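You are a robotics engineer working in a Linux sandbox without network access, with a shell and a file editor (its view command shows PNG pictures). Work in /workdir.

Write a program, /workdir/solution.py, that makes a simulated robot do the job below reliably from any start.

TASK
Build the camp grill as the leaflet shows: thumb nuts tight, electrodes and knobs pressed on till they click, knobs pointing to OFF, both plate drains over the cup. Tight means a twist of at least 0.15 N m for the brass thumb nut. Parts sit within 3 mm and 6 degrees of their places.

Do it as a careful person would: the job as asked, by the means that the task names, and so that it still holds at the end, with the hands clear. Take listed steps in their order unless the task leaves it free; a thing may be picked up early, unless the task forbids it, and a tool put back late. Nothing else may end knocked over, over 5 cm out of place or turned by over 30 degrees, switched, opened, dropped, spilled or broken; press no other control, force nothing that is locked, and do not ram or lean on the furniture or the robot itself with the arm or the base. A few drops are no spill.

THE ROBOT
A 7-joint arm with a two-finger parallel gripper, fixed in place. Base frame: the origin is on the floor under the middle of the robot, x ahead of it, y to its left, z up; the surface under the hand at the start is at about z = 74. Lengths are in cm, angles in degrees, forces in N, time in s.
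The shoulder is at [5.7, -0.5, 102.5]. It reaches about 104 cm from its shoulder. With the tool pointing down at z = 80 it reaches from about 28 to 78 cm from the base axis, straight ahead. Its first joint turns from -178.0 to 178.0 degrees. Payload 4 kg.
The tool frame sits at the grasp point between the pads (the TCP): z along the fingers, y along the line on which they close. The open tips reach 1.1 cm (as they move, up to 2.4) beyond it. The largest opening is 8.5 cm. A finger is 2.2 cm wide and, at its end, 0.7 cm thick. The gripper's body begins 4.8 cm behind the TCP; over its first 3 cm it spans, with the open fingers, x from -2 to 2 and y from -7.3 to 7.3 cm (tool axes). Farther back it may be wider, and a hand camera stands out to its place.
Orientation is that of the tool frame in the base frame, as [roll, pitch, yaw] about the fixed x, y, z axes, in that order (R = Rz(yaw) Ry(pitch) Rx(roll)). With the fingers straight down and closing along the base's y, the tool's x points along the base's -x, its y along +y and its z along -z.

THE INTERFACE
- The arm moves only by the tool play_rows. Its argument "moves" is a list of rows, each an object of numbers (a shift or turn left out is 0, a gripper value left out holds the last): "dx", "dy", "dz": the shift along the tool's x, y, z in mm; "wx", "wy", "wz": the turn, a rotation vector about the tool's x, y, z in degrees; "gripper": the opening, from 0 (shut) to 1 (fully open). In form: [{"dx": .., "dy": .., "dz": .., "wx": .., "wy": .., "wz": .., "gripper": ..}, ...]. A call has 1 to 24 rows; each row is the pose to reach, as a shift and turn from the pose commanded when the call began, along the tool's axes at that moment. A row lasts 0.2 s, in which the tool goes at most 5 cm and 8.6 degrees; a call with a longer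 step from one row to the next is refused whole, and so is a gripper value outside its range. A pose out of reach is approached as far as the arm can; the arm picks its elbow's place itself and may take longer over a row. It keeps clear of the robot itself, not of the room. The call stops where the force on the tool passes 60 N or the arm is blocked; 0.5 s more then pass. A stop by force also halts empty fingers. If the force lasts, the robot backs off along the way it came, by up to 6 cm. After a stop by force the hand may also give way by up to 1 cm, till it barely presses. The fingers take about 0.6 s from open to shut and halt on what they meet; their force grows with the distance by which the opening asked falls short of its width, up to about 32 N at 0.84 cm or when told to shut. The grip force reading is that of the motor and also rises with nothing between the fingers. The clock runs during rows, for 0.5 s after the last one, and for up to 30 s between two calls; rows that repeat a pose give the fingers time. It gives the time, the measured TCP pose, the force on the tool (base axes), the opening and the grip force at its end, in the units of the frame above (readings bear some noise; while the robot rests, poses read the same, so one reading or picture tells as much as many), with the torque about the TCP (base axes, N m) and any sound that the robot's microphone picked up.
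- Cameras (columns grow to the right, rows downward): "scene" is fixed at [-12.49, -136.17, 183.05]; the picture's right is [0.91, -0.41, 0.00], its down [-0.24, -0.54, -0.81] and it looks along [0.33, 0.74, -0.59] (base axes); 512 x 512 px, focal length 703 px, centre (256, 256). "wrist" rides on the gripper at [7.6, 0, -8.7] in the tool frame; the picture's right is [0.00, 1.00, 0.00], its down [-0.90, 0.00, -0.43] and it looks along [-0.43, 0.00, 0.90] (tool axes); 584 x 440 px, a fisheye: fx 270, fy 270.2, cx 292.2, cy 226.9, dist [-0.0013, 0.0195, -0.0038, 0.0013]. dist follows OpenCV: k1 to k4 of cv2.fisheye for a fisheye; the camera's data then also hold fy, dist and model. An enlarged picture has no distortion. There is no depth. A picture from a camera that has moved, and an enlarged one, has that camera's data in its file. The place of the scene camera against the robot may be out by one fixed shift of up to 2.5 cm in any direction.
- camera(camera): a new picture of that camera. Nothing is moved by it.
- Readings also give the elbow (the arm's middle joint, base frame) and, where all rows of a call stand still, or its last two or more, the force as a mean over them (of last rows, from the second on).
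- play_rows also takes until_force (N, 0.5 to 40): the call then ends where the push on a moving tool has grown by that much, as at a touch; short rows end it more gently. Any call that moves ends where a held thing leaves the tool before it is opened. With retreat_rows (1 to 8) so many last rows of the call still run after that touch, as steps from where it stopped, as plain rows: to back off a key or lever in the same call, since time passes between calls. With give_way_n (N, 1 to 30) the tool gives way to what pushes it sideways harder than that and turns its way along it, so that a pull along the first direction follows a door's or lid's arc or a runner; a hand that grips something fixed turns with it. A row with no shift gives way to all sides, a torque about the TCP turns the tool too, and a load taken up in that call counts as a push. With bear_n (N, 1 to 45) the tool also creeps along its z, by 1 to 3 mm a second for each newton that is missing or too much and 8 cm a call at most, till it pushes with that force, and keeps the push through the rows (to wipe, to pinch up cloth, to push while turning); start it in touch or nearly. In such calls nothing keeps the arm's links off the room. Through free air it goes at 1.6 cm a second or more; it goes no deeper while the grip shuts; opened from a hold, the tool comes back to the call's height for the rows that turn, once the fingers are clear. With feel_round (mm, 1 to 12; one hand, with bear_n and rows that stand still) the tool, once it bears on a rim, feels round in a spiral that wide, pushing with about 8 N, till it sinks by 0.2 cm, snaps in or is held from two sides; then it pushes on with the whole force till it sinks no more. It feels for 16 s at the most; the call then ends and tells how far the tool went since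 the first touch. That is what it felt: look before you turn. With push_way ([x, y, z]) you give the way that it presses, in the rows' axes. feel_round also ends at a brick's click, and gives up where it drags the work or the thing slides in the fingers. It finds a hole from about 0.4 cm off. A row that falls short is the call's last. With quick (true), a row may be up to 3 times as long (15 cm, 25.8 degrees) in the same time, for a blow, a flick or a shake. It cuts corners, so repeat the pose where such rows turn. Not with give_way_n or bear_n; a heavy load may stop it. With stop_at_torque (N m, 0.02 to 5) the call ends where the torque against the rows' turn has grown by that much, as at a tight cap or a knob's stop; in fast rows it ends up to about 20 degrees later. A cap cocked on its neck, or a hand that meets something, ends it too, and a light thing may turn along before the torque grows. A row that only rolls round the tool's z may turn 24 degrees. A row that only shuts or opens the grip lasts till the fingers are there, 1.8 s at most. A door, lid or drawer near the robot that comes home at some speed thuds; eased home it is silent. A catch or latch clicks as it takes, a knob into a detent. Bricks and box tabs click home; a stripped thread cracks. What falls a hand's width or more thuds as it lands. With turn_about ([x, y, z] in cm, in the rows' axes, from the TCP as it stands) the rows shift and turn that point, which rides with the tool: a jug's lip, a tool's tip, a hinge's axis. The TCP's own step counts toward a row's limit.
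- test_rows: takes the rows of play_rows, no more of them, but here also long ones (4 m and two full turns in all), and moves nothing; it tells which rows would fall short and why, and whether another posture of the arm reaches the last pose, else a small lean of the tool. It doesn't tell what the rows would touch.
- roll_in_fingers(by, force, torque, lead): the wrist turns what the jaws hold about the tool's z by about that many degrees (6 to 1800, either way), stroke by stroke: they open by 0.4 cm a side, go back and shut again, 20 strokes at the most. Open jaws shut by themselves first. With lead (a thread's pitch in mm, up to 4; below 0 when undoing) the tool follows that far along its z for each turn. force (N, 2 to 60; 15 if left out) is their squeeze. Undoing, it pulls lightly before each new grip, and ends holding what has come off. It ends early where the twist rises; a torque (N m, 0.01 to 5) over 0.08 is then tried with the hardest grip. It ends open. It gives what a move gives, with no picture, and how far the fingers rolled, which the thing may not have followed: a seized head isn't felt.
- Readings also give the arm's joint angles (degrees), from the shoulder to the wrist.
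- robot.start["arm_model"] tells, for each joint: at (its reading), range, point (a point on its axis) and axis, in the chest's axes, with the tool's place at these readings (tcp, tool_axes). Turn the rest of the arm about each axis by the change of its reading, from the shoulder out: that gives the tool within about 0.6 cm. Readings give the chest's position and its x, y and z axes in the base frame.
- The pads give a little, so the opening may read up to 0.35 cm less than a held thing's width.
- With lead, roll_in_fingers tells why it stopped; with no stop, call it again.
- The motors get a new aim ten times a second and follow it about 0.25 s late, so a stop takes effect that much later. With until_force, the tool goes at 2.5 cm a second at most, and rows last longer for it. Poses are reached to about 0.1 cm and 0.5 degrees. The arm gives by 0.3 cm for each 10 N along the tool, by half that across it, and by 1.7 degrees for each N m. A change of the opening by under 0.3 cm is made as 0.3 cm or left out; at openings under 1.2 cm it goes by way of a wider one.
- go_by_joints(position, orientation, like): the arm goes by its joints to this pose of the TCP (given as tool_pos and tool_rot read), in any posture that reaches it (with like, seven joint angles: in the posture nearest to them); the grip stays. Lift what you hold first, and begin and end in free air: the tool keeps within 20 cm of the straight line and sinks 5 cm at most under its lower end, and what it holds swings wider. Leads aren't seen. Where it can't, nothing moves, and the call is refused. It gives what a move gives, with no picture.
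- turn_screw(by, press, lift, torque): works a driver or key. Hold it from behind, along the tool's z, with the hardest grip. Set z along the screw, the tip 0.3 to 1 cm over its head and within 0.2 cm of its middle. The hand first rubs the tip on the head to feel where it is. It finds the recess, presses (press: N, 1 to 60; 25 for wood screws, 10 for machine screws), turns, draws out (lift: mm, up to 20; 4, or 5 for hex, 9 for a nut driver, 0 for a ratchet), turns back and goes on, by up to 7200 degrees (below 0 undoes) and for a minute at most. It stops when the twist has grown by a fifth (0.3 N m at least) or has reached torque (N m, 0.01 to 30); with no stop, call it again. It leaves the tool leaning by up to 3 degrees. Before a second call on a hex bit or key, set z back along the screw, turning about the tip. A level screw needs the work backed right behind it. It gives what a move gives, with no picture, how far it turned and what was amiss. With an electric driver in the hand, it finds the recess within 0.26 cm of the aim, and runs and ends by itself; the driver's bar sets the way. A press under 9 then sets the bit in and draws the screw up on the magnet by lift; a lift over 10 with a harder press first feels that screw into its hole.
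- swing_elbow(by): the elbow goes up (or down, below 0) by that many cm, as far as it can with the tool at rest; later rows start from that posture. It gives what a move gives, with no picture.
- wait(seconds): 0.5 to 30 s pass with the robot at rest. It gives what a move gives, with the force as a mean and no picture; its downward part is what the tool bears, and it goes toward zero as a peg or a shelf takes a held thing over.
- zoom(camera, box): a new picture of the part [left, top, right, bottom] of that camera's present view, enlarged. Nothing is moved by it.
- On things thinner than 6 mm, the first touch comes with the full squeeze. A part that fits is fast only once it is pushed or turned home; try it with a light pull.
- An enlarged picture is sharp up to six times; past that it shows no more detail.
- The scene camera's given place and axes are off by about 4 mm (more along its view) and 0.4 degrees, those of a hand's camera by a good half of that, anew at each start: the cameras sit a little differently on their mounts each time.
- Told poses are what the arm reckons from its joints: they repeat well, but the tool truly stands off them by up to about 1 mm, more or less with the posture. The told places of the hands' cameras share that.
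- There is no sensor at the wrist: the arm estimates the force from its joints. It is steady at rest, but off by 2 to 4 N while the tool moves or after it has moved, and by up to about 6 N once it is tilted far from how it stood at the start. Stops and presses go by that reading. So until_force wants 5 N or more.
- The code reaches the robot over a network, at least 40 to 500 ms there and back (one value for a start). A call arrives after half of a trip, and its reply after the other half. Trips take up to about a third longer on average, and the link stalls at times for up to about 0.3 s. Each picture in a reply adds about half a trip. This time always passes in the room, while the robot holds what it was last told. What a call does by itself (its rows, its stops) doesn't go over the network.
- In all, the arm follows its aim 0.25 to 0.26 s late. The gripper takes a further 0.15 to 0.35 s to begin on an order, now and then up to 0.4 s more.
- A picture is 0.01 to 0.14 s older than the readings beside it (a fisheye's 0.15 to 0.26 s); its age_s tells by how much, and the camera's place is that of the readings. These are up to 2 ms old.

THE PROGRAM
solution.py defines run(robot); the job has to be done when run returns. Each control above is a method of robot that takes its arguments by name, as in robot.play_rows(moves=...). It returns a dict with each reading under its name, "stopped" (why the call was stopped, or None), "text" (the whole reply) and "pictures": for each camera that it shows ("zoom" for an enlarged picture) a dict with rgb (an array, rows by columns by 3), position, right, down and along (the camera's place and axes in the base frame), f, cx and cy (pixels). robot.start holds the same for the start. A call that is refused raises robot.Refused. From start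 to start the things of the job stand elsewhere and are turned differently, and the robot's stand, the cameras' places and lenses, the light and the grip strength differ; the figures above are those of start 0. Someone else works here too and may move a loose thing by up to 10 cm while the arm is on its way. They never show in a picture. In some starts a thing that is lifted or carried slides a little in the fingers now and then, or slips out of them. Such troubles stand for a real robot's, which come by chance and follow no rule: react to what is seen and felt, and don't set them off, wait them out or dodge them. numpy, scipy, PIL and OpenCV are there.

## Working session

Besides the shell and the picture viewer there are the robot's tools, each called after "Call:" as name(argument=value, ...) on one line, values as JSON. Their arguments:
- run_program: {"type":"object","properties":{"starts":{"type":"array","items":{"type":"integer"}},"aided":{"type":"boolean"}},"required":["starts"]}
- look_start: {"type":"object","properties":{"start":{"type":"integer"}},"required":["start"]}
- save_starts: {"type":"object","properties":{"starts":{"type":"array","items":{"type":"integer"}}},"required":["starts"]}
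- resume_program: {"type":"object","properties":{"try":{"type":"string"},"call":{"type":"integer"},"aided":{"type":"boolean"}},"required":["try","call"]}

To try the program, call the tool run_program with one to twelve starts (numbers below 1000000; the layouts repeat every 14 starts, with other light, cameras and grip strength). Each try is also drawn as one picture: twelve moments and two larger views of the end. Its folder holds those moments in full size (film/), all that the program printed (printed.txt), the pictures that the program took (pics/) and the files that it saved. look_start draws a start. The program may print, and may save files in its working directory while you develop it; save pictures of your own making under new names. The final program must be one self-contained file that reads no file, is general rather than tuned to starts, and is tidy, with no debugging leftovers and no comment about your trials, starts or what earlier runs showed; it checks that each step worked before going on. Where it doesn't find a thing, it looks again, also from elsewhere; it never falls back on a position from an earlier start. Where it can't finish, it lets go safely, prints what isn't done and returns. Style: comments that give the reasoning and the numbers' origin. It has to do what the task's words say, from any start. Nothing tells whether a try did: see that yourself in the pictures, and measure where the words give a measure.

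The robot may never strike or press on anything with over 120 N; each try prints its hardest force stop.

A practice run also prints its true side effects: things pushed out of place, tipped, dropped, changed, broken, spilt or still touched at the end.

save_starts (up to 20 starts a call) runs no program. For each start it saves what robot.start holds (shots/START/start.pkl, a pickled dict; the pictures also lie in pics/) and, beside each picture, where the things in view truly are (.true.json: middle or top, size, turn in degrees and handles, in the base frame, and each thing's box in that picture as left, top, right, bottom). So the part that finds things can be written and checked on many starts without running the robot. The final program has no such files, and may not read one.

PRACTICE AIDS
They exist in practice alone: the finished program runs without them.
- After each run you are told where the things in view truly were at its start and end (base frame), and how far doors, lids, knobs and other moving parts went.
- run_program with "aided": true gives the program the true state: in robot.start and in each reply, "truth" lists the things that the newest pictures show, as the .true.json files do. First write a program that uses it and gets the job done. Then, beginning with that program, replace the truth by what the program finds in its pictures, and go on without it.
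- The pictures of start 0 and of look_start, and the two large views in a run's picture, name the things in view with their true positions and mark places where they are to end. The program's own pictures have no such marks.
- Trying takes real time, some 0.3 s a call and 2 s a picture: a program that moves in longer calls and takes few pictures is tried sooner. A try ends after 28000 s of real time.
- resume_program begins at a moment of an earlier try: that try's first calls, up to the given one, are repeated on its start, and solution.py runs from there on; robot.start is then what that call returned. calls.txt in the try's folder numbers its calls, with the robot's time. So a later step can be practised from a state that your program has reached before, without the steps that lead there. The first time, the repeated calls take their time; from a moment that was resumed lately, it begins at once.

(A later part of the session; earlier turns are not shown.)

```bash
cd /workdir; cat src/g_job.py
```

```text
# ---------------------------------------------------------------- getting about, and looking

def calibrate(shape, T, pictures):
    """Finds the wrist camera's error on its mount, along with the pose of a shape seen with the hand turned several ways."""
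    freedom = np.diag([0.3, 0.3, 0.3, 0, 0, 1])[[0, 1, 2, 5]]
    spread = np.r_[np.ones(4), [0.15] * 3, [0.2] * 3]  # the mount is off by some 2.5 mm and 0.25 degrees in all
    mount, so_far = np.eye(4), np.zeros(10)
    for width in (6, 4, 2.5, 1.6, 1.3, 1.3):
        pivot = apply(T, shape.middle)
        found = [Edges(shape, T, picture, 0.5, 1500) for picture in pictures]
        jacobians = [np.c_[e.motion(pivot) @ freedom.T, -e.motion(e.picture.eye) @ in_axes(e.picture.pose, np.eye(6)).T] for e in found]
        step = settle(found, jacobians, spread, 0 * spread, so_far, (width, width, 0.8 * width, 0.8 * width))
        so_far += step
        T, mount = moved(T, step[:4] @ freedom, pivot), mount @ moved(np.eye(4), step[4:], np.zeros(3))
        for picture in pictures:
            picture.mount = mount
    return T, mount


def around(points, margin):
    """The corners of an upright box round these points."""
    points = np.reshape(points, (-1, 3))
    return np.array(list(itertools.product(*zip(points.min(0) - margin, points.max(0) + margin))))


def near(A, B, cm, degrees):
    return np.linalg.norm((A - B)[:3, 3]) < cm and np.linalg.norm(rotvec(inv(A) @ B)) < degrees


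TABLE = 74.0  # the table's height as told, used until it is measured
WHOLE_TABLE = (-40, -100), (120, 110)
KIT = {'leaflet': 1, 'plate': 2, 'full rack': 1, 'tent': 2, 'knob': 2, 'burner': 2, 'cup': 1, 'block': 1, 'nut': 2, 'electrode': 2}
LIKELY = 0.08  # a score under this is mere clutter
# Parts that look much the same the other way round, with the half turn that swaps their ends.
OTHER_WAY = {'electrode': turned(np.eye(4), rot(EY, 180), 0.9 * EZ), 'knob': flat_pose(0, 0, 0, 180)}


class Scout:
    """Moves the hand about the table, with or without a load, and keeps the picture of the world up to date."""

    def __init__(self, robot):
        self.arm = Arm(robot)
        self.model = self.arm.model
        self.world = None
        self.held = self.in_hand = None  # the part in the fingers, and its pose in the tool's frame
        self.misses = []  # places where a part was thought to be and was not

    def load(self):
        return np.zeros((0, 3)) if self.held is None else apply(self.in_hand, thing_cloud(self.held.kind))

    def hover(self, T, opening, least=HOVER):
        """The pose over T at which the hand and its load are 1.5 cm clear of all that is below."""
        points = np.r_[WRIST_CLOUD, finger_cloud(round(opening, 1)), self.load()]
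        return shifted(T, EZ * max(least, min(14, 1.6 - self.world.relief(self.held).above(apply(T, points), 1.6))))

    def in_reach(self, T):
        """T itself, or else the nearest pose at its height that the arm can take."""
        outward = towards(heading(T[:3, 3] - self.model.column))
        poses = [shifted(T, by * outward) for by in sorted(range(-12, 7), key=abs)]
        return next((other for other in poses if self.model.ease(other) > 0), T)

    def travel(self, T, opening=None):
        path = route(self.model, self.world.relief(self.held), self.arm.pose, self.in_reach(T), max(self.arm.width, opening or 0), self.load())
        self.arm.follow(path, 1.0 if self.held is None else 0.7, opening)
        self.arm.raise_elbow()

    def rise(self, least):
        """Straight up till the hand is clear, as far as the arm reaches."""
        poses = [between(self.arm.pose, self.hover(self.arm.pose, self.arm.width, least), t) for t in np.linspace(1, 0, 15)]
        self.arm.go(next((T for T in poses if self.model.ease(T) > -5), poses[-1]), 0.4)

    def swing(self, polar):
        """A move high over the table, where it does not matter what stands on it."""
        self.arm.follow([self.model.from_polar(v) for v in np.linspace(self.model.polar(self.arm.pose), polar, 40)])

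    def locate(self, thing, T, pictures, freedom, pivot=None):
        """Fits a thing to fresh pictures, minding that the hand and the things near it hide some of it."""
        if self.held:
            self.held.pose = self.arm.pose @ self.in_hand
        others = [(other.shape, other.pose, 0.03) for other in self.world.things
                  if other is not thing and np.linalg.norm((other.middle - T[:3, 3])[:2]) < 15 + other.shape.radius]
        for picture in pictures:
            picture.blockers[1:] = others
        return fit(thing.shape, T, pictures, freedom, pivot)

    def pictures_of(self, thing):
        """A close picture from where the hand is. A guard is edge on from there, so a second one is taken from its side."""
        pictures = [self.arm.look(around(thing.corners, 0.8))]
        if 'guard' in thing.kind:
            side = thing.pose[:3, 1] * np.sign(thing.pose[:2, 1] @ (self.model.column - thing.middle)[:2])
            self.travel(self.hover(shifted(self.arm.pose, 7 * side * [1, 1, 0]), self.arm.width, 0))
            pictures.append(self.arm.look(around(thing.corners, 0.8)))
        return pictures

    def sweep(self, middle):
        """Eight pictures in a fan round this bearing, by turns of the near and of the far half of the table."""
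        pictures = []
        for i, bearing in enumerate(np.linspace(-63, 63, 8) * (1 if self.model.polar(self.arm.pose)[0] < middle else -1)):
            self.swing([middle + bearing, *((38, TABLE + 33, 0, 0), (52, TABLE + 33, 0, -25))[i % 2], 0])
            pictures.append(self.arm.look())
        return pictures

    def survey(self):
        """Finds the box, calibrates the camera on it, and lists the kit."""
        arm, start = self.arm, self.arm.robot.start
        pictures = [Picture(data) for data in start['pictures'].values()]
        first = Overview(pictures, *WHOLE_TABLE, TABLE, wood_colour(pictures[:1])).candidates('box', 1)
        here = self.model.polar(arm.pose)
        middle = heading(first[0][1][:3, 3] - self.model.column) if first else here[0]
        arm.reset(self.model.from_polar([here[0], 42, TABLE + 36, 0, 0, 110 * np.sign(start['joint angles'][6])]))
        pictures = []
        for bearing in (middle, middle + 27, middle - 27):
            pictures += self.sweep(bearing)
            wood = wood_colour(pictures)
            score, box = (recognise(Overview(pictures, *WHOLE_TABLE, TABLE, wood), 'box', 1) or [(0, None)])[0]
            if score > 2 * LIKELY:
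                break
        else:
            raise Trouble('the fire box is not to be seen')
        box.pose = fit(box.shape, box.pose, best_views(pictures, box, 4), np.diag([0.4, 0.4, 0.8, 0, 0, 1])[[0, 1, 2, 5]])[0]
        self.calibrate(box)
        self.world = World(box, wood)
        for picture in pictures:
            picture.mount = arm.mount
        overview = Overview(pictures, *WHOLE_TABLE, self.world.level, wood)
        self.world.table = overview.keep_to_table()
        self.world.bare = overview.bare_places()
        overview.remove(box)
        for look, count in KIT.items():
            for score, thing in recognise(overview, look, count):
                log('found', thing.kind, thing.pose[:2, 3], heading(thing.pose[:3, 0]), score)
                if score > LIKELY:
                    self.world.add(thing)
                    overview.remove(thing)

    def calibrate(self, box):
        arm, middle, pictures = self.arm, apply(box.pose, (0, 0, 5)), []
        bearing = heading(middle - self.model.column)
        for turn, lean in ((-120, 0), (0, -25), (120, 0), (0, 0)):
            R = rot(EZ, bearing) @ rot(EY, lean) @ hand_down(turn)
            eye = middle - (36 if lean else 33) * R @ rot(EY, -12) @ EZ  # 12 degrees off the tool's axis is the middle of the free view
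            self.swing(self.model.polar(pose(R, eye - R @ arm.camera[:3, 3])))
            pictures.append(arm.look(box.corners))
        box.pose = fit(box.shape, box.pose, pictures, on_table(0.3, 1))[0]
        box.pose, arm.mount = calibrate(box.shape, box.pose, pictures)
        # The pads stand about 1 mm off the told pose, and it is they that have to meet the parts.
        arm.grip(3.0)
        pads = pads_shape(arm.width)
        picture = arm.look(apply(arm.pose, pads.corners))
        picture.blockers = []
        T, shown = fit(pads, arm.pose, [picture], np.diag([0.2, 0.2, 0.2, 0, 0, 0])[:3], keep=lambda p: (p[:, 0] > 0.6) | (abs(p[:, 1]) < 1.75))
        if shown > 0.3:
            arm.offset = inv(arm.told) @ T
        log('mount', arm.mount[:3, 3], rotvec(arm.mount), 'pads', arm.offset[:3, 3], shown, 'box', box.pose[:3, 3], heading(box.pose[:3, 0]))

    def look_round(self, point):
        """Three pictures of the table within about 15 cm of a point, from over it and from either side."""
        bearing, reach = self.model.polar(pose(hand_down(0), point))[:2]
        pictures = []
        for side in (-1, 0, 1):
            radius = np.clip(reach - 8, 32, 60)
            T = self.model.from_polar([bearing + side * np.degrees(11 / radius), radius, self.world.level + 21, 0,
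                                       -np.clip(1.2 * (reach - radius), 0, 40), 0])
            self.travel(self.hover(T, FULL_OPENING, 0), FULL_OPENING)
            pictures.append(self.arm.look(circle(*point[:2], self.world.level, 17)))
        return pictures

    def search(self, kind, last_seen):
        """Looks for a part that is missing: round where it was last seen, then over the whole table, twice."""
        world, look = self.world, 'plate' if 'plate' in kind else kind
        if 'guard' in kind and not any('guard' in thing.kind for thing in world.things):
            look = 'full rack'
        for fan in ([None] if last_seen is not None else []) + [9, -9]:
            if fan is None:
                pictures, span = self.look_round(last_seen), (last_seen - 22, last_seen + 22)
            else:
                self.travel(shifted(self.arm.pose, EZ * (TABLE + 33 - self.arm.pose[2, 3])), FULL_OPENING)
                pictures, span = self.sweep(heading(world.box.middle - self.model.column) + fan), WHOLE_TABLE
            overview = Overview(pictures, *span, world.level, world.wood)
            overview.keep_to(world.table)
            for thing in world.things:
                if thing.kind != 'rack':
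                    overview.remove(thing)
            found = [(score * 0.6 ** sum(np.linalg.norm(thing.middle - miss) < 1.5 for miss in self.misses), thing)
                     for score, thing in recognise(overview, look, 2) if look != 'plate' or thing.kind == kind]
            log('search', kind, fan, [(score, thing.pose[:2, 3]) for score, thing in found])
            score, thing = max(found, key=lambda x: x[0], default=(0, None))
            if score > LIKELY:
                return world.add(thing)
        raise Trouble(f'a {kind} is not to be found')

    def inspect(self, thing):
        """Looks closely at a thing where it is thought to rest, and corrects its pose; False if it is not there."""
        pictures = self.pictures_of(thing)
        freedom = thing.freedom(0.35, 10 if thing.shape.radius < 3 else 2)
        starts = [thing.pose] + ([thing.pose @ OTHER_WAY[thing.kind]] if thing.kind in OTHER_WAY and abs(thing.middle[2] - self.world.level) < 1.6 else [])
        T, shown = max((self.locate(thing, T, pictures, freedom) for T in starts), key=lambda x: x[1])
        log('inspect', thing.kind, (T - thing.pose)[:3, 3], rotvec(T @ inv(thing.pose)), shown)
        # A thing that a search has found again in the same place is there, however faint its edges.
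        if shown > (0.2 if any(np.linalg.norm(thing.middle - miss) < 1 for miss in self.misses) else 0.35):
            thing.pose = T
            return True
        return False

    def sight(self, base, place, picture):
        """Measures the box or the block round a place on it, with the arm as it stands now; returns the place."""
        T, shown = self.locate(base, base.pose, [picture], np.diag([0.15, 0.15, 0.05, 0, 0, 0.15 if base.kind == 'box' else 1.5])[[0, 1, 2, 5]], place[:3, 3])
        log('sight', (T @ inv(base.pose) @ place - place)[:3, 3], rotvec(inv(base.pose) @ T)[2], shown)
        return T @ inv(base.pose) @ place


# ---------------------------------------------------------------- the job

# For each part: how far over its place it first meets the box, and the most by which it may stand proud once it is in.
# Nuts rest on their thread, and electrodes and knobs on their catch; each limit lies half way to the lowest wrong landing.
SEATING = {'burner': (1.6, 0.35), 'nut': (1.2, 0.95), 'electrode': (1.3, 0.6), 'tent': (0.6, 0.3), 'knob': (1.4, 0.85), 'cup': (3.5, 0.28),
           'flat plate': (0.8, 0.4), 'ribbed plate': (0.8, 0.4), 'back guard': (2.0, 0.4), 'side guard': (2.0, 0.4)}
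# The fits have about 1 mm of play a side, so aims 1.2 mm apart cannot all miss.
NUDGES = [(0, 0)] * 2 + [tuple(r * towards(a)[:2]) for r, turns in ((0.12, (90, 270, 0, 180)), (0.22, range(45, 405, 45))) for a in turns]
# How far a part may be turned in the fingers about the tool's axes (degrees): the pads fix two of the turns of most.
TWIST = {'burner': (1, 3, 0.7), 'nut': (1, 3, 6), 'flat plate': (4, 2, 0.5), 'ribbed plate': (4, 2, 0.5),
         'back guard': (0.4, 0.7, 0.4), 'side guard': (0.4, 0.7, 0.4)}


class Job(Scout):
    def __init__(self, robot):
        super().__init__(robot)
        self.move = None  # the move under way
        self.sag = 0.0

    # ---- taking

    def close_on(self, thing, grasp, aside=np.zeros(3)):
        """Comes down round a thing and grips it."""
        arm, T = self.arm, thing.pose @ grasp.pose
        self.travel(self.hover(shifted(T, aside), FULL_OPENING), grasp.gap)
        # A plate is too heavy for anything less than the whole height of its wall, so the pads go down till they touch.
        deeper = 0.4 if 'plate' in thing.kind else 0
        short = arm.touch(shifted(T, aside - deeper * EZ)) - deeper
        if aside.any() and short < 0.3:
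            short = arm.touch(T)
        log('down', short, (arm.pose - T)[:3, 3])
        if short > 0.3:
            raise Trouble(f'the fingers met something on their way to the {thing.kind}')
        missed_by = (inv(arm.pose) @ T)[:3, 3] * (1, 0, 1)
        arm.grip(0)
        log('width', arm.width, arm.reply['gripper_force'])
        if abs(arm.width - grasp.width) > 0.2 + 0.1 * min(grasp.width, 2):
            raise Trouble(f'the fingers missed the {thing.kind}')
        arm.holding, self.held, self.in_hand, self.sag = arm.width, thing, shifted(inv(grasp.pose), missed_by), 0.0

    def take(self, thing, goal):
        """Picks a thing up for the first move toward its goal."""
        seen_from = None
        for _ in range(3):
            moves = plan(self.world, self.model, thing, goal)[1]
            if not moves:
                raise Trouble(f'the hand cannot get at the {thing.kind}')
            self.move, thing.pose = moves[0], moves[0].start
            T = thing.pose @ self.move.grasp.pose
            if seen_from is not None and near(T, seen_from, 2, 20):
                break
            log('take', thing.kind, [GRASPS[thing.kind].index(m.grasp) for m in moves], self.model.polar(T), '->', self.model.polar(self.move.end @ self.move.grasp.pose))
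            self.travel(self.hover(T, FULL_OPENING), FULL_OPENING)
            seen_from = T
            if not self.inspect(thing):
                raise Trouble(f'the {thing.kind} is not where it was')
        self.close_on(thing, self.move.grasp)
        self.rise(3)
        if 'plate' in thing.kind:
            self.weigh_up(self.arm.look(self.arm_points()))
            self.rise(0)

    # ---- bringing

    def arm_points(self):
        return apply(self.arm.pose @ self.in_hand, self.held.shape.corners)

    def weigh_up(self, picture):
        """Measures how the held part sits in the fingers: it may have slid along the pads, or turned between them."""
        thing, arm = self.held, self.arm
        pinch = np.array([0, 0, tip(arm.holding) - 0.8])
        if 'plate' in thing.kind:
            # A plate sags till its wall, 1.55 cm of which is in the grip, has wedged the pads apart.
            sag = np.degrees(max(0, arm.width - arm.holding) / 1.45)
            side = np.sign(apply(self.in_hand, thing.shape.middle)[1])
            self.in_hand, self.sag = turned(self.in_hand, rot(EX, side * (sag - self.sag)), pinch), sag
        for scale in (1, 3):
            freedom = in_axes(arm.pose, np.diag([0.2 * scale, 0.04, 0.12 * scale, *(scale * np.array(TWIST.get(thing.kind, (1, 3, 0.7))))]))
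            T, shown = self.locate(thing, arm.pose @ self.in_hand, [picture], freedom, apply(arm.pose, pinch))
            log('in hand', apply(inv(arm.pose) @ T @ inv(self.in_hand), pinch) - pinch, rotvec(inv(arm.pose) @ T @ inv(self.in_hand)), shown, self.sag)
            if shown > 0.3:
                self.in_hand = inv(arm.pose) @ T
                return

    def tool_for(self, place, above=0.0):
        return shifted(place @ inv(self.in_hand), above * EZ)

    def let_go(self):
        arm, thing = self.arm, self.held
        thing.pose, self.held = arm.pose @ self.in_hand, None
        arm.grip(arm.width + self.move.grasp.gap - self.move.grasp.width)
        self.rise(4)

    def seat(self, place, base):
        """Lowers the held part into its place; where it lands on a rim, it measures again and tries a little to one side."""
        arm = self.arm
        entry, proud = SEATING[self.held.kind]
        for nudge in NUDGES:
            arm.touch(self.tool_for(place, entry + 0.8), 8)
            picture = arm.look(around(np.r_[self.arm_points(), apply(place, self.held.shape.corners)], 1.5))
            self.weigh_up(picture)
            aim = self.sight(base, place, picture) @ flat_pose(*nudge, 0)
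            arm.go(self.tool_for(aim, entry + 0.5), 0.2)
            log('aim', nudge, (arm.pose - self.tool_for(aim))[:3, 3], rotvec(arm.pose @ inv(self.tool_for(aim))))
            arm.clicked = False
            height = arm.touch(self.tool_for(aim, -0.5), 5, 0.25) - 0.5
            log('landed', height, brief(arm))
            if -0.35 < height < proud:
                return aim
            arm.go(shifted(arm.pose, (entry + 0.5 - height) * EZ), 0.2)
        raise Trouble(f'the {self.held.kind} does not go into its place')

    def press_home(self):
        """Presses ever harder till the catch is heard; push fits take up to 30 N."""
        for force in (10, 15, 21, 28):
            if not self.arm.clicked:
                self.arm.push(shifted(self.arm.pose, -1.2 * EZ), force, 0.1)
                log('press', force, brief(self.arm))
        return self.arm.clicked

    def screw_on(self, place):
        """Runs the nut down, stroke by stroke, till it is tight."""
        arm = self.arm
        at = self.model.polar(pose(arm.pose[:3, :3], (*place[:2, 3], arm.pose[2, 3])))
        at[3:5], arm.holding = 0, 0.0

        def turn(by, pace, **options):
            start = at.copy()
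            at[5] -= by
            reply = arm.play([self.model.from_polar(v) for v in np.linspace(start, at, int(abs(by) / pace) + 2)[1:]], **options)
            at[5] = self.model.polar(arm.pose)[5] if reply['stopped'] else at[5]
            at[2] -= 0.08 * max(0, start[5] - at[5]) / 360  # the thread's pitch is 0.8 mm
            return reply['stopped']

        def resists():
            # The twist reading is too rough for 0.15 N m. But the lobes wedge the pads apart only from 0.25 N m on,
            # even in a weak grip, and that shows plainly in the opening.
            widths = [arm.width]
            while len(widths) < 4 or (len(widths) < 9 and np.ptp(widths[-4:]) > 0.04):
                turn(8, 4)
                widths.append(arm.width)
                log('probe', brief(arm))
                if widths[-1] > min(widths) + 0.1:
                    return True
            return False

        total = 0
        while total < 3600:  # the thread has six turns
            start = at[5]
            stopped = turn(min(180, start + 90), 12, stop_at_torque=0.25)
            log('stroke', total + start - at[5], brief(arm))
            if (stopped or total > 1700) and resists():
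                log('tight', total + start - at[5])
                return True
            total += start - at[5]
            arm.grip(3.2)
            turn(-60 * ((110 - at[5]) // 60), 21)  # back by whole lobes
            arm.grip(0)
        return False

    def bring(self):
        """Carries out the rest of the move; True if it has left the part fixed in the grill."""
        arm, thing, (grasp, _, place, base) = self.arm, self.held, self.move
        self.travel(self.hover(self.tool_for(place), arm.width, 4))
        if base is None:
            arm.touch(self.tool_for(place, 1.2))
            self.weigh_up(arm.look(around(self.arm_points(), 0.8)))
            arm.go(self.tool_for(place, 1.0), 0.2)
            arm.touch(self.tool_for(place, -0.15), 5, 0.25)
        else:
            place = self.seat(place, base)
        done = base is self.world.box
        if done and thing.kind in ('electrode', 'knob'):
            done = self.press_home()
        if done and thing.kind == 'nut':
            done = self.screw_on(place)
        self.let_go()
        thing.pose = place
        return done

    def sits(self, thing, goal):
        """Checks by eye that a part that was let go is in its place."""
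        self.travel(self.hover(self.arm.pose, FULL_OPENING, 0), FULL_OPENING)
        pictures = self.pictures_of(thing)
        goal = self.sight(self.world.box, thing.pose @ inv(self.move.end) @ self.move.end, pictures[0])
        T, shown = self.locate(thing, goal, pictures, np.diag([0.2, 0.2, 0.25, 3, 3, 2]))
        log('check', thing.kind, (inv(goal) @ T)[:3, 3], rotvec(inv(goal) @ T), shown)
        return True

    def fit_part(self, thing, goal):
        for _ in range(5):
            self.take(thing, goal)
            if self.bring() and self.sits(thing, goal):
                thing.placed = True
                return
        raise Trouble(f'the {thing.kind} will not stay in its place')
```

```bash
cd /workdir; for f in harness.py dev.py tfind.py tplan.py t.py t2.py tmap.py mont.py solution.py; do echo "### $f"; cat $f; done
```

```text
### harness.py
import sys; sys.path.insert(0,'/workdir')
import dev, pickle, time, traceback, os, cv2, numpy as np
G=vars(dev)
class Proxy:
    def __init__(s,r,n=0): s.r=r; s.n=n; s.start=r.start; s.Refused=r.Refused
    def __getattr__(s,k):
        f=getattr(s.r,k)
        def g(**a):
            s.n+=1; r=f(**a)
            if k not in('zoom','camera'): open('replies.txt','a').write(f"[{s.n}] {k} {len(a.get('moves',()))} { {x:y for x,y in a.items() if x!='moves'} } {line(r)}\n")
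            return r
        return g
P=None
def fmt(x):
    if isinstance(x,(float,np.floating)): return f'{x:.2f}'
    if isinstance(x,(tuple,list,np.ndarray)): return '('+' '.join(fmt(y) for y in x)+')'
    return str(x)
def log(*a): print(f'[{P.n}]',*map(fmt,a),flush=True)
G['log']=log
_fit=G['fit']; LAST={}
def fit(shape,T,pictures,*a,**k):
    r=_fit(shape,T,pictures,*a,**k)
    if len(pictures)==1 and pictures[0].dist is None:
        name=[n for n,s in dev.SHAPES.items() if s is shape]; LAST[P.n]=LAST.get(P.n,0)+1
        cv2.imwrite(f'o{P.n:04d}_{LAST[P.n]}_{(name+["x"])[0].replace(" ","")}.jpg',dev.overlay(pictures[0],[(shape,r[0])],1,.7,k.get('keep')))
    return r
G['fit']=fit
def save(job,name):
    r=job.arm.robot; job.arm.robot=None
    shapes=[t.shape for t in job.world.things]
    for t in job.world.things: t.shape=None
    pickle.dump((P.n,job),open(f'ck_{name}.pkl','wb'))
    for t,s in zip(job.world.things,shapes): t.shape=s
    job.arm.robot=r; print(f'== checkpoint {name} call {P.n} clock {job.arm.reply["clock"]}',flush=True)
def restore(robot,path):
    n,job=pickle.load(open('/workdir/runs/'+path,'rb'))
    for t in job.world.things: t.shape=dev.SHAPES[t.kind]
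    P.n=n; job.arm.robot=P
    return job
def begin(robot):
    global P
    P=Proxy(robot); return P
def brief(arm): return line(arm.reply)
def line(r):
    extra=[l[:110].replace('the force on the tool changed by as much as was asked; the commanded pose now lies on the row','F') for l in r['text'].split('\n') if not l.split(':')[0] in ('clock','tool_pos','tool_rot','ft_force','ft_torque','grip_width','gripper_force','joint angles','elbow','chest position','chest axes','mean force') and not l.startswith('joints allow')]
    return ' '.join(map(fmt,(r['clock'],r['tool_pos'],r['tool_rot'],'F',r['ft_force'],'T',r['ft_torque'],'w',r['grip_width'],'J',np.round(r['joint angles']).astype(int),extra)))
G['brief']=brief
### dev.py
import json, sys, os, glob, pickle
sys.path.insert(0,'/workdir/src')
for _f in sorted(glob.glob('/workdir/src/[a-y]_*.py')): exec(compile(open(_f).read(),_f,'exec'))
np.set_printoptions(precision=3,suppress=True,linewidth=170)
def load(path,mount=None):
    path=path[:-4] if path.endswith('.png') else path
    p=json.load(open(path+'.json')); p['rgb']=cv2.imread(path+'.png')[...,::-1].copy(); return Picture(p,mount)
def zooms(run,mount=None): return {int(f.split('/')[-1].split('_')[0]):load(f,mount) for f in sorted(glob.glob(f'/workdir/runs/{run}/pics/*zoom.png'))}
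def overlay(pic,items,k=1,gamma=1.0,keep=None):
    im=(255*(pic.rgb/255.)**gamma).astype(np.uint8)[...,::-1].copy()
    if k!=1: im=cv2.resize(im,None,fx=k,fy=k,interpolation=cv2.INTER_CUBIC)
    for shape,T in items:
        e=Edges(shape,T,pic,0,5000,keep)
        for (u,v),s in zip(e.pixels,e.support()):
            cv2.circle(im,(int(((u+.5)*k-.5)*16),int(((v+.5)*k-.5)*16)),12,(0,255,0) if s>.4 else (255,0,255),-1,cv2.LINE_AA,4)
    return im
def tile(ims,cols,out,size=None):
    if size: ims=[cv2.resize(i,None,fx=size/max(i.shape[:2]),fy=size/max(i.shape[:2]),interpolation=cv2.INTER_AREA) for i in ims]
    h=max(i.shape[0] for i in ims); w=max(i.shape[1] for i in ims)
    W=np.zeros((h*((len(ims)+cols-1)//cols),w*cols,3),np.uint8)
    for i,im in enumerate(ims): W[i//cols*h:i//cols*h+im.shape[0],i%cols*w:i%cols*w+im.shape[1]]=im
    cv2.imwrite(out,W)
def fit_params(build,params,T,pics,free,freedom,cal=None,rounds=6,reach=0.35,sig=0.2,verbose=True,pic_slack=0.0):
    """params dict; free names; freedom rows for the pose; cal: sigma vector(6) for the mount or None"""
    params=dict(params); freedom=np.asarray(freedom,float).reshape(-1,6); mount=pics[0].mount.copy()
    n=len(free); m=len(freedom); c=0 if cal is None else 6
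    spread=np.r_[np.full(n,sig),np.ones(m),cal if c else []]; so_far=np.zeros(len(spread))
    for it in range(rounds):
        S=build(params); D=[(build({**params,k:params[k]+0.01},S.counts).points-S.points)/0.01 for k in free]
        pivot=apply(T,S.middle)
        found=[Edges(S,T,p,reach,1500) for p in pics]; found=[e for e in found if len(e.index)]
        Js=[]
        for e in found:
            J=[np.array([((d[e.index]@T[:3,:3].T)*e.pull).sum(1) for d in D]).reshape(n,len(e.index)).T, e.motion(pivot)@freedom.T]
            if c:
                C=e.picture.pose; M=-e.motion(C[:3,3]); J.append(np.c_[M[:,:3]@C[:3,:3],M[:,3:]@C[:3,:3]])
            Js.append(np.concatenate(J,1))
        w=max(1.3,reach*found[0].scale*0.6*0.6**it)
        step,cov=settle(found,Js,spread,0*spread,so_far*0.3,(w,w,w*.8,w*.8,max(1.2,w*.7)))
        so_far+=step
        for k,s in zip(free,step): params[k]+=s
        T=moved(T,step[n:n+m]@freedom,pivot)
        if c:
            mount=mount@moved(np.eye(4),step[-6:],np.zeros(3))
            for p in pics: p.mount=mount
        if verbose: print(it,round(w,1),round(support(found),3),end=' | ')
    sd=np.sqrt(np.diag(cov))
    if verbose:
        print(); print(', '.join(f'{k}={params[k]:.3f}({s:.3f})' for k,s in zip(free,sd)))
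        print('pose',T[:3,3],heading(T[:3,0]),rotvec(T),'mount',mount[:3,3],rotvec(mount))
    return params,T,mount
def rec(L):
    f=glob.glob(f'/workdir/runs/0[01][09]_start{L+14}/rec.pkl')[0]
    R,start=pickle.load(open(f,'rb')); return R,start
def survey(L):
    R,start=rec(L); pics=[]
    for r in R:
        if r[0]=='survey':
            p=Picture(r[1]); p.blockers=[(hand_shape(8.5),r[2],.15)]; pics.append(p)
    return pics,start
### tfind.py
from dev import *
import time,dev
dev.log=lambda *a:None
N={'box':'green fire box','flat plate':'flat','ribbed plate':'ribbed','tent':'tent','knob':'knob','burner':'burner','cup':'cup','side guard':'side wind','back guard':'back wind','nut':'nut','electrode':'electrode'}
CNT=dict(box=1,leaflet=1,plate=2,rack=1,tent=2,knob=2,burner=2,cup=1,block=1,nut=2,electrode=2)
PER={'tent':180,'cup':180,'side guard':180,'back guard':180,'nut':60}
for L in map(int,sys.argv[1:]):
    pics,start=survey(L); t0=time.time(); cal=pickle.load(open('cal14.pkl','rb'))[L]
    for p in pics: p.mount=cal[1]
    O=Overview(pics,(-20,-90),(120,110),cal[0][2,3],wood_colour(pics)); tab=O.keep_to_table(); print(L,end=' '); W=[]; bare=O.bare_places()
    for k in CNT:
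        for s,t0_ in recognise(O,k.replace('rack','full rack'),CNT[k]):
            for th in ([Thing(a,t0_.pose@b) for a,b in IN_RACK] if k=='rack' else [t0_]):
                W.append((th.kind,th.pose))
                tr=[t for t in start['truth'] if N.get(th.kind,'zz') in t['name']]
                O.remove(th.shape,th.pose)
                if k in('box','leaflet'):
                    for p in pics: p.blockers.append((th.shape,th.pose,0))
                if not tr: continue
                t=min(tr,key=lambda t:np.linalg.norm(th.pose[:2,3]-t['centre'][:2])); d=np.linalg.norm(th.pose[:2,3]-t['centre'][:2])
                y=heading(th.pose[:3,2 if k=='electrode' else 0]); dy=wrap(y+180*(k=='electrode')-t['yaw'],PER.get(th.kind,360))
                if (d>.7 or abs(dy)>12) and not (k=='knob' and d>3): print(f'[{th.kind} {d:.1f} {dy:.0f}]',end='')
            print(f'{k[:3]} {s:.2f}',end=' ')
    print(round(time.time()-t0,1))
    pickle.dump((W,bare,O.level),open(f'world{L}.pkl','wb'))
    print('   rest:',{k[:4]:round(max([x[0] for x in recognise(O,k,1)],default=0),2) for k in ('plate','tent','knob','burner','cup','nut','electrode','side guard')})
### tplan.py
from dev import *
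import time
for L in map(int,sys.argv[1:]):
    R,start=rec(L); K=Kinematics(start); Wl,bare,level=pickle.load(open(f'world{L}.pkl','rb')); t0=time.time()
    W=World(level,None); W.bare=bare; W.things=[Thing(*x) for x in Wl]; B=W.all('box')[0].pose; print(L,end=' ')
    for name,places in STEPS.items():
        places=list(places)
        if 'guards' in name:
            gs=[t for t in W.things if 'guard' in t.kind]; rack=W.all('rack')[0]
            if not all(holds(K,W.relief(g),g.kind,g.pose) for g in gs):
                try:
                    m=nearer_place(W,K,rack,gs); D=m.end@inv(m.start); print('RACK',(m.end-m.start)[:2,3],round(heading(D[:3,0])),end=' ')
                    for t in gs+[rack]: t.pose=D@t.pose
                except Trouble as e: print('[',e,']',end='')
        while places:
            for direct in (True,False):
                opts=[(plan(W,K,t,B@T,direct),t,i) for i,(kind,T) in enumerate(places) for t in W.all(kind) if not t.placed]
                if min(o[0][0] for o in opts)<17: break
            ok=[o for o in opts if np.isfinite(o[0][0])]
            (c,ch),t,i=(max if 'plates' in name else min)(ok or opts,key=lambda o:o[0][0])
            print(f'{t.kind[:3]} {c:.0f}:'+'>'.join(str(GRASPS[t.kind].index(m.grasp)) for m in ch) if ok else f'[{t.kind} FAIL here={len(holds(K,W.relief(t),t.kind,t.pose))}]',end=' ')
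            t.pose=B@places.pop(i)[1]; t.placed=True
    print(round(time.time()-t0),flush=True)
### t.py
from dev import *
def setup(L,upto):
    R,start=rec(L); K=Kinematics(start); Wl,bare,level=pickle.load(open(f'world{L}.pkl','rb'))
    W=World(level,None); W.bare=bare; W.things=[Thing(*x) for x in Wl]; B=W.all('box')[0].pose
    for pl in list(STEPS.values())[:upto]:
        for kind,T in pl:
            t=[t for t in W.all(kind) if not t.placed][0]; t.pose=B@T; t.placed=True
    return K,W,B
if __name__=='__main__':
    K,W,B=setup(13,2)
    for t in W.all('electrode'):
        rel=W.relief(t); print(t.middle,{i:round(v[0],1) for i,v in holds(K,rel,t.kind,t.pose).items()},len(resting_places(W,K,rel,t)))
        print([ (np.round(p[:2,3]),list(holds(K,rel,t.kind,p))) for p in resting_places(W,K,rel,t)[::5]])
    for k,T in list(STEPS.values())[2]: print({i:round(v[0],1) for i,v in holds(K,rel,k,B@T,True).items()})
    K,W,B=setup(5,7)
    for t in W.all('side guard'): print(t.middle,{i:round(v[0],1) for i,v in holds(K,W.relief(t),t.kind,t.pose).items()})
    for k,T in list(STEPS.values())[7]: print({i:round(v[0],1) for i,v in holds(K,W.relief(t),k,B@T,True).items()})
    K,W,B=setup(0,2); t=min(W.all('electrode'),key=lambda t:t.middle[1]); print(inv(B)@t.pose)
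    par=list(itertools.product((90,-90),(0,-15,15,30,-30),(-18,-12,-6,0,6,12,18),(.6,.9)))
    GRASPS['electrode']=[Grasp((0,.85,.65),way,lean,1.3,.15+abs(roll)*.02,0,LYING,False,roll,sl) for way,lean,roll,sl in par]
    print([(par[i],round(v[0],1)) for i,v in holds(K,W.relief(t),t.kind,t.pose).items()][:24])
### t2.py
from t import *
for L in range(14):
    K,W,B=setup(L,7); out=[]
    for k,T in list(STEPS.values())[7]:
        G=B@T; d=abs((G[:3,3]-K.column)@G[:3,1]); a=(G[:3,3]-K.column)@G[:3,0]
        e=[max(K.ease(shifted(G@h@g.pose,z*EZ)) for h in HALF_TURNS for g in GRASPS[k]) for z in (0,3,7)]
        out.append(f'{d:.1f}/{a:.0f} '+str(np.round(e).astype(int))+str(list(holds(K,W.relief(),k,G,True))))
    print(L,*out)
print(K.upper,K.fore,K.hand,K.shoulder,K.limits.tolist())
### tmap.py
from dev import *
ims=[]
for L in map(int,sys.argv[1:]):
    Wl,bare,level=pickle.load(open(f'world{L}.pkl','rb')); k=4
    im=np.full((150*k,115*k,3),255,np.uint8)
    c=np.mean([T[:2,3] for _,T in Wl],0)
    def px(p): return np.c_[(p[:,0]+12)*k,(c[1]+75-p[:,1])*k].astype(np.int32)
    for p in px(bare): cv2.circle(im,tuple(p.tolist()),1,(150,220,150),-1)
    for r in (25,72.5): cv2.polylines(im,[px(circle(6,0,0,r,90))],True,(0,0,255))
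    for kind,T in Wl:
        for s in SHAPES[kind].solids: cv2.polylines(im,[cv2.convexHull(px(apply(T,s.corners)))],True,(0,0,0))
        cv2.putText(im,kind[:4],tuple(px(T[None,:3,3])[0].tolist()),0,.4,(255,0,0))
    cv2.putText(im,f'L{L}',(5,20),0,.7,(0,0,0)); ims.append(im)
tile(ims,4,'pics/m1.png')
### mont.py
import sys
from PIL import Image, ImageDraw
out,cols,size=sys.argv[1],int(sys.argv[2]),int(sys.argv[3]); fs=sys.argv[4:]
ims=[Image.open(f).convert('RGB') for f in fs]
for i,im in enumerate(ims):
    k=size/max(im.size); ims[i]=im.resize((int(im.width*k),int(im.height*k)),Image.LANCZOS)
w=max(i.width for i in ims);h=max(i.height for i in ims)
W=Image.new('RGB',(w*cols,h*((len(ims)+cols-1)//cols)))
for i,im in enumerate(ims):
    ImageDraw.Draw(im).text((2,2),fs[i].split('/')[-1][:-4],fill=(255,0,255)); W.paste(im,((i%cols)*w,(i//cols)*h))
W.save(out)
### solution.py
import sys; sys.path.insert(0,'/workdir')
import harness as H
from dev import *
import dev
log=H.log; brief=H.brief
def sag(job,thing,tag):
    arm=job.arm
    T = arm.pose @ job.in_hand
    picture = job.look(apply(T, thing.shape.corners), thing)
    T, shown, left = dev.fit(thing.shape, T, [picture], in_axes(arm.pose, np.diag([0.2, 0.1, 0.2, 3,3,0.5])), apply(arm.pose, (0, 0, tip(arm.holding) - 0.2)))
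    job.in_hand=inv(arm.pose)@T
    ch=job.in_hand@job.g.pose
    log(tag,apply(ch,(0,0,1.7))-(0,0,1.7),rotvec(ch),shown,brief(arm)[:100])
def run(robot):
    H.begin(robot); job=H.restore(robot,'012_start2/ck_survey.pkl'); arm=job.arm; arm.read(robot.start)
    thing=job.world.all('ribbed plate')[0]
    for lean,y in ((0,0.6),(15,-0.5)):
        g=job.g=Grasp((0,y,1.3),90,lean,5.34,1.12,5.75)
        job.travel(job.hover(thing.pose@g.pose,FULL_OPENING),FULL_OPENING); job.inspect(thing)
        T=thing.pose@g.pose
        arm.go(shifted(T, EZ * 4),opening=5.75);arm.go(shifted(T, EZ * 1))
        log('short',arm.touch(shifted(T,-.3*EZ),5,.25)-.3,brief(arm)[:100])
        arm.go(shifted(arm.pose,0.1*EZ)); T=arm.pose
        arm.grip(0); log('grip',brief(arm)[:100])
        arm.holding,job.held,job.in_hand=5.34,thing,inv(T)@thing.pose
        arm.go(shifted(T,2*EZ),0.3); sag(job,thing,'h2')
        arm.go(shifted(T,8*EZ+5*EX),0.7); arm.go(shifted(T,8*EZ),0.7); sag(job,thing,'moved')
        arm.go(shifted(T,3*EZ),0.3);arm.go(shifted(T,0.05*EZ),0.1)
        job.let_go(g)
    # the rack
    g=job.world.all('back guard')[0]; mid=job.world.all('side guard')[0].pose[:3,3]+EZ
    views=[]
    for h,d in ((45,0),(-110,0),(-20,5),(110,0)):
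        R=rot(EZ,heading(mid-job.model.column))@hand_down(h)
        T=pose(R,mid+13*EZ-d*R[:,0]-3*towards(heading(mid-job.model.column)))
        try: job.travel(T,FULL_OPENING)
        except Trouble as e: print(e); continue
        views.append(arm.look(around(mid+2*EZ,7)))
    for p in views: p._slopes=None; p.blockers=[]
    pickle.dump((views,[(t.kind,t.pose) for t in job.world.things]),open('rack.pkl','wb'))
```

View /workdir/start0/pics/000_scene.png

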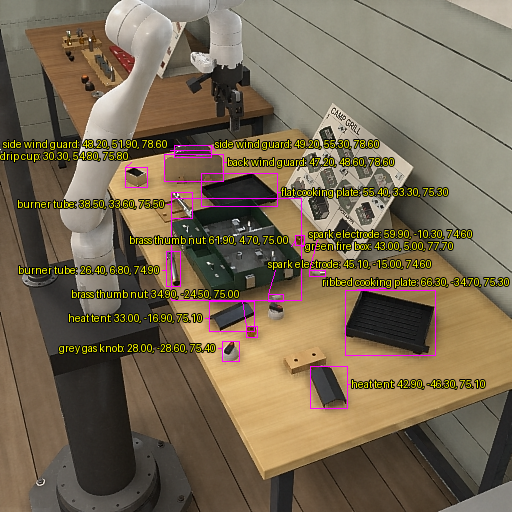

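```bash
cd /workdir; python3 tmap.py 0 1 2 3 4 5 6 7; cp pics/m1.png pics/mapA.png; python3 tmap.py 8 9 10 11 12 13; cp pics/m1.png pics/mapB.png; ls pics | head -50; cat shots/0/pics/*wrist*.true.json | head -c 2500
```

```text
all_scene0.png
all_scene1.png
all_wrist0.png
all_wrist1.png
leaf1.png
leaf2.png
m1.png
m2.png
m3.png
m4.png
mapA.png
mapB.png
{"time_s": 0.0, "things": [{"name": "green fire box", "centre": [43.0, 5.0, 77.7], "size": [33.1, 25.0, 7.5], "yaw": -90.0, "tilt": 0, "foot_top_z": [74.0, 81.5], "box": [141, 70, 368, 228]}, {"name": "burner tube", "centre": [26.4, 6.8, 74.9], "size": [2.2, 14.2, 1.8], "yaw": -11.0, "tilt": 0, "foot_top_z": [74.0, 75.8], "box": [219, 34, 311, 65]}, {"name": "heat tent", "centre": [33.0, -16.9, 75.1], "size": [4.8, 9.7, 2.2], "yaw": -78.0, "tilt": 0, "foot_top_z": [74.0, 76.1], "box": [110, 67, 163, 135]}, {"name": "flat cooking plate", "centre": [55.4, 33.3, 75.3], "size": [15.1, 19.0, 2.7], "yaw": -84.0, "tilt": 0, "foot_top_z": [74.0, 76.7], "box": [369, 167, 451, 266]}, {"name": "burner tube", "centre": [38.5, 33.6, 75.5], "size": [2.2, 14.2, 1.8], "yaw": -176.0, "tilt": 4, "foot_top_z": [74.5, 76.5], "box": [384, 116, 460, 142]}, {"name": "heat tent", "centre": [42.9, -46.3, 75.1], "size": [4.8, 9.7, 2.2], "yaw": -10.0, "tilt": 0, "foot_top_z": [74.0, 76.1], "box": [26, 150, 63, 185]}, {"name": "ribbed cooking plate", "centre": [66.3, -34.7, 75.3], "size": [15.1, 19.0, 2.7], "yaw": 45.0, "tilt": 0, "foot_top_z": [74.0, 76.7], "box": [67, 211, 143, 304]}, {"name": "side wind guard", "centre": [49.2, 55.3, 78.6], "size": [11.6, 0.3, 8.0], "yaw": -17.0, "tilt": 3, "foot_top_z": [74.6, 82.6], "box": [495, 168, 534, 228]}, {"name": "side wind guard", "centre": [48.2, 51.9, 78.6], "size": [11.6, 0.3, 8.0], "yaw": -17.0, "tilt":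 3, "foot_top_z": [74.6, 82.6], "box": [487, 162, 525, 223]}, {"name": "back wind guard", "centre": [47.2, 48.6, 78.6], "size": [17.8, 0.3, 8.0], "yaw": -17.0, "tilt": 3, "foot_top_z": [74.6, 82.6], "box": [452, 133, 523, 232]}, {"name": "drip cup", "centre": [30.3, 54.8, 75.8], "size": [5.6, 3.8, 3.6], "yaw": 116.0, "tilt": 0, "foot_top_z": [74.0, 77.6], "box": [494, 81, 534, 124]}, {"name": "brass thumb nut", "centre": [34.9, -24.5, 75.0], "size": [2.4, 2.1, 2.0], "yaw": 135.0, "tilt": 0, "foot_top_z": [74.0, 76.0], "box": [96, 110, 111, 126]}, {"name": "spark electrode", "centre": [45.1, -15.0, 74.6], "size": [1.3, 1.3, 3.3], "yaw": -176.0, "tilt": 90, "foot_top_z": [74.0, 75.3], "box": [147, 155, 157, 177]}, {"name": "grey gas knob", "centre": [28.0, -28.6, 75.4], "size": [3.8, 3.8, 2.8], "yaw": -50.0, "tilt": 0, "foot_top_z": [74.0, 76.8], "box": [70, 72, 100, 102]}, {"name": "brass thumb nut", "centre": [61.9, 4.7, 75.0], "size": [2.4, 2.1, 2.0], "yaw": -63.0, "tilt": 0, "foot_top_z": [74.0, 76.0], "box": [253, 241, 266, 255]}, 
```

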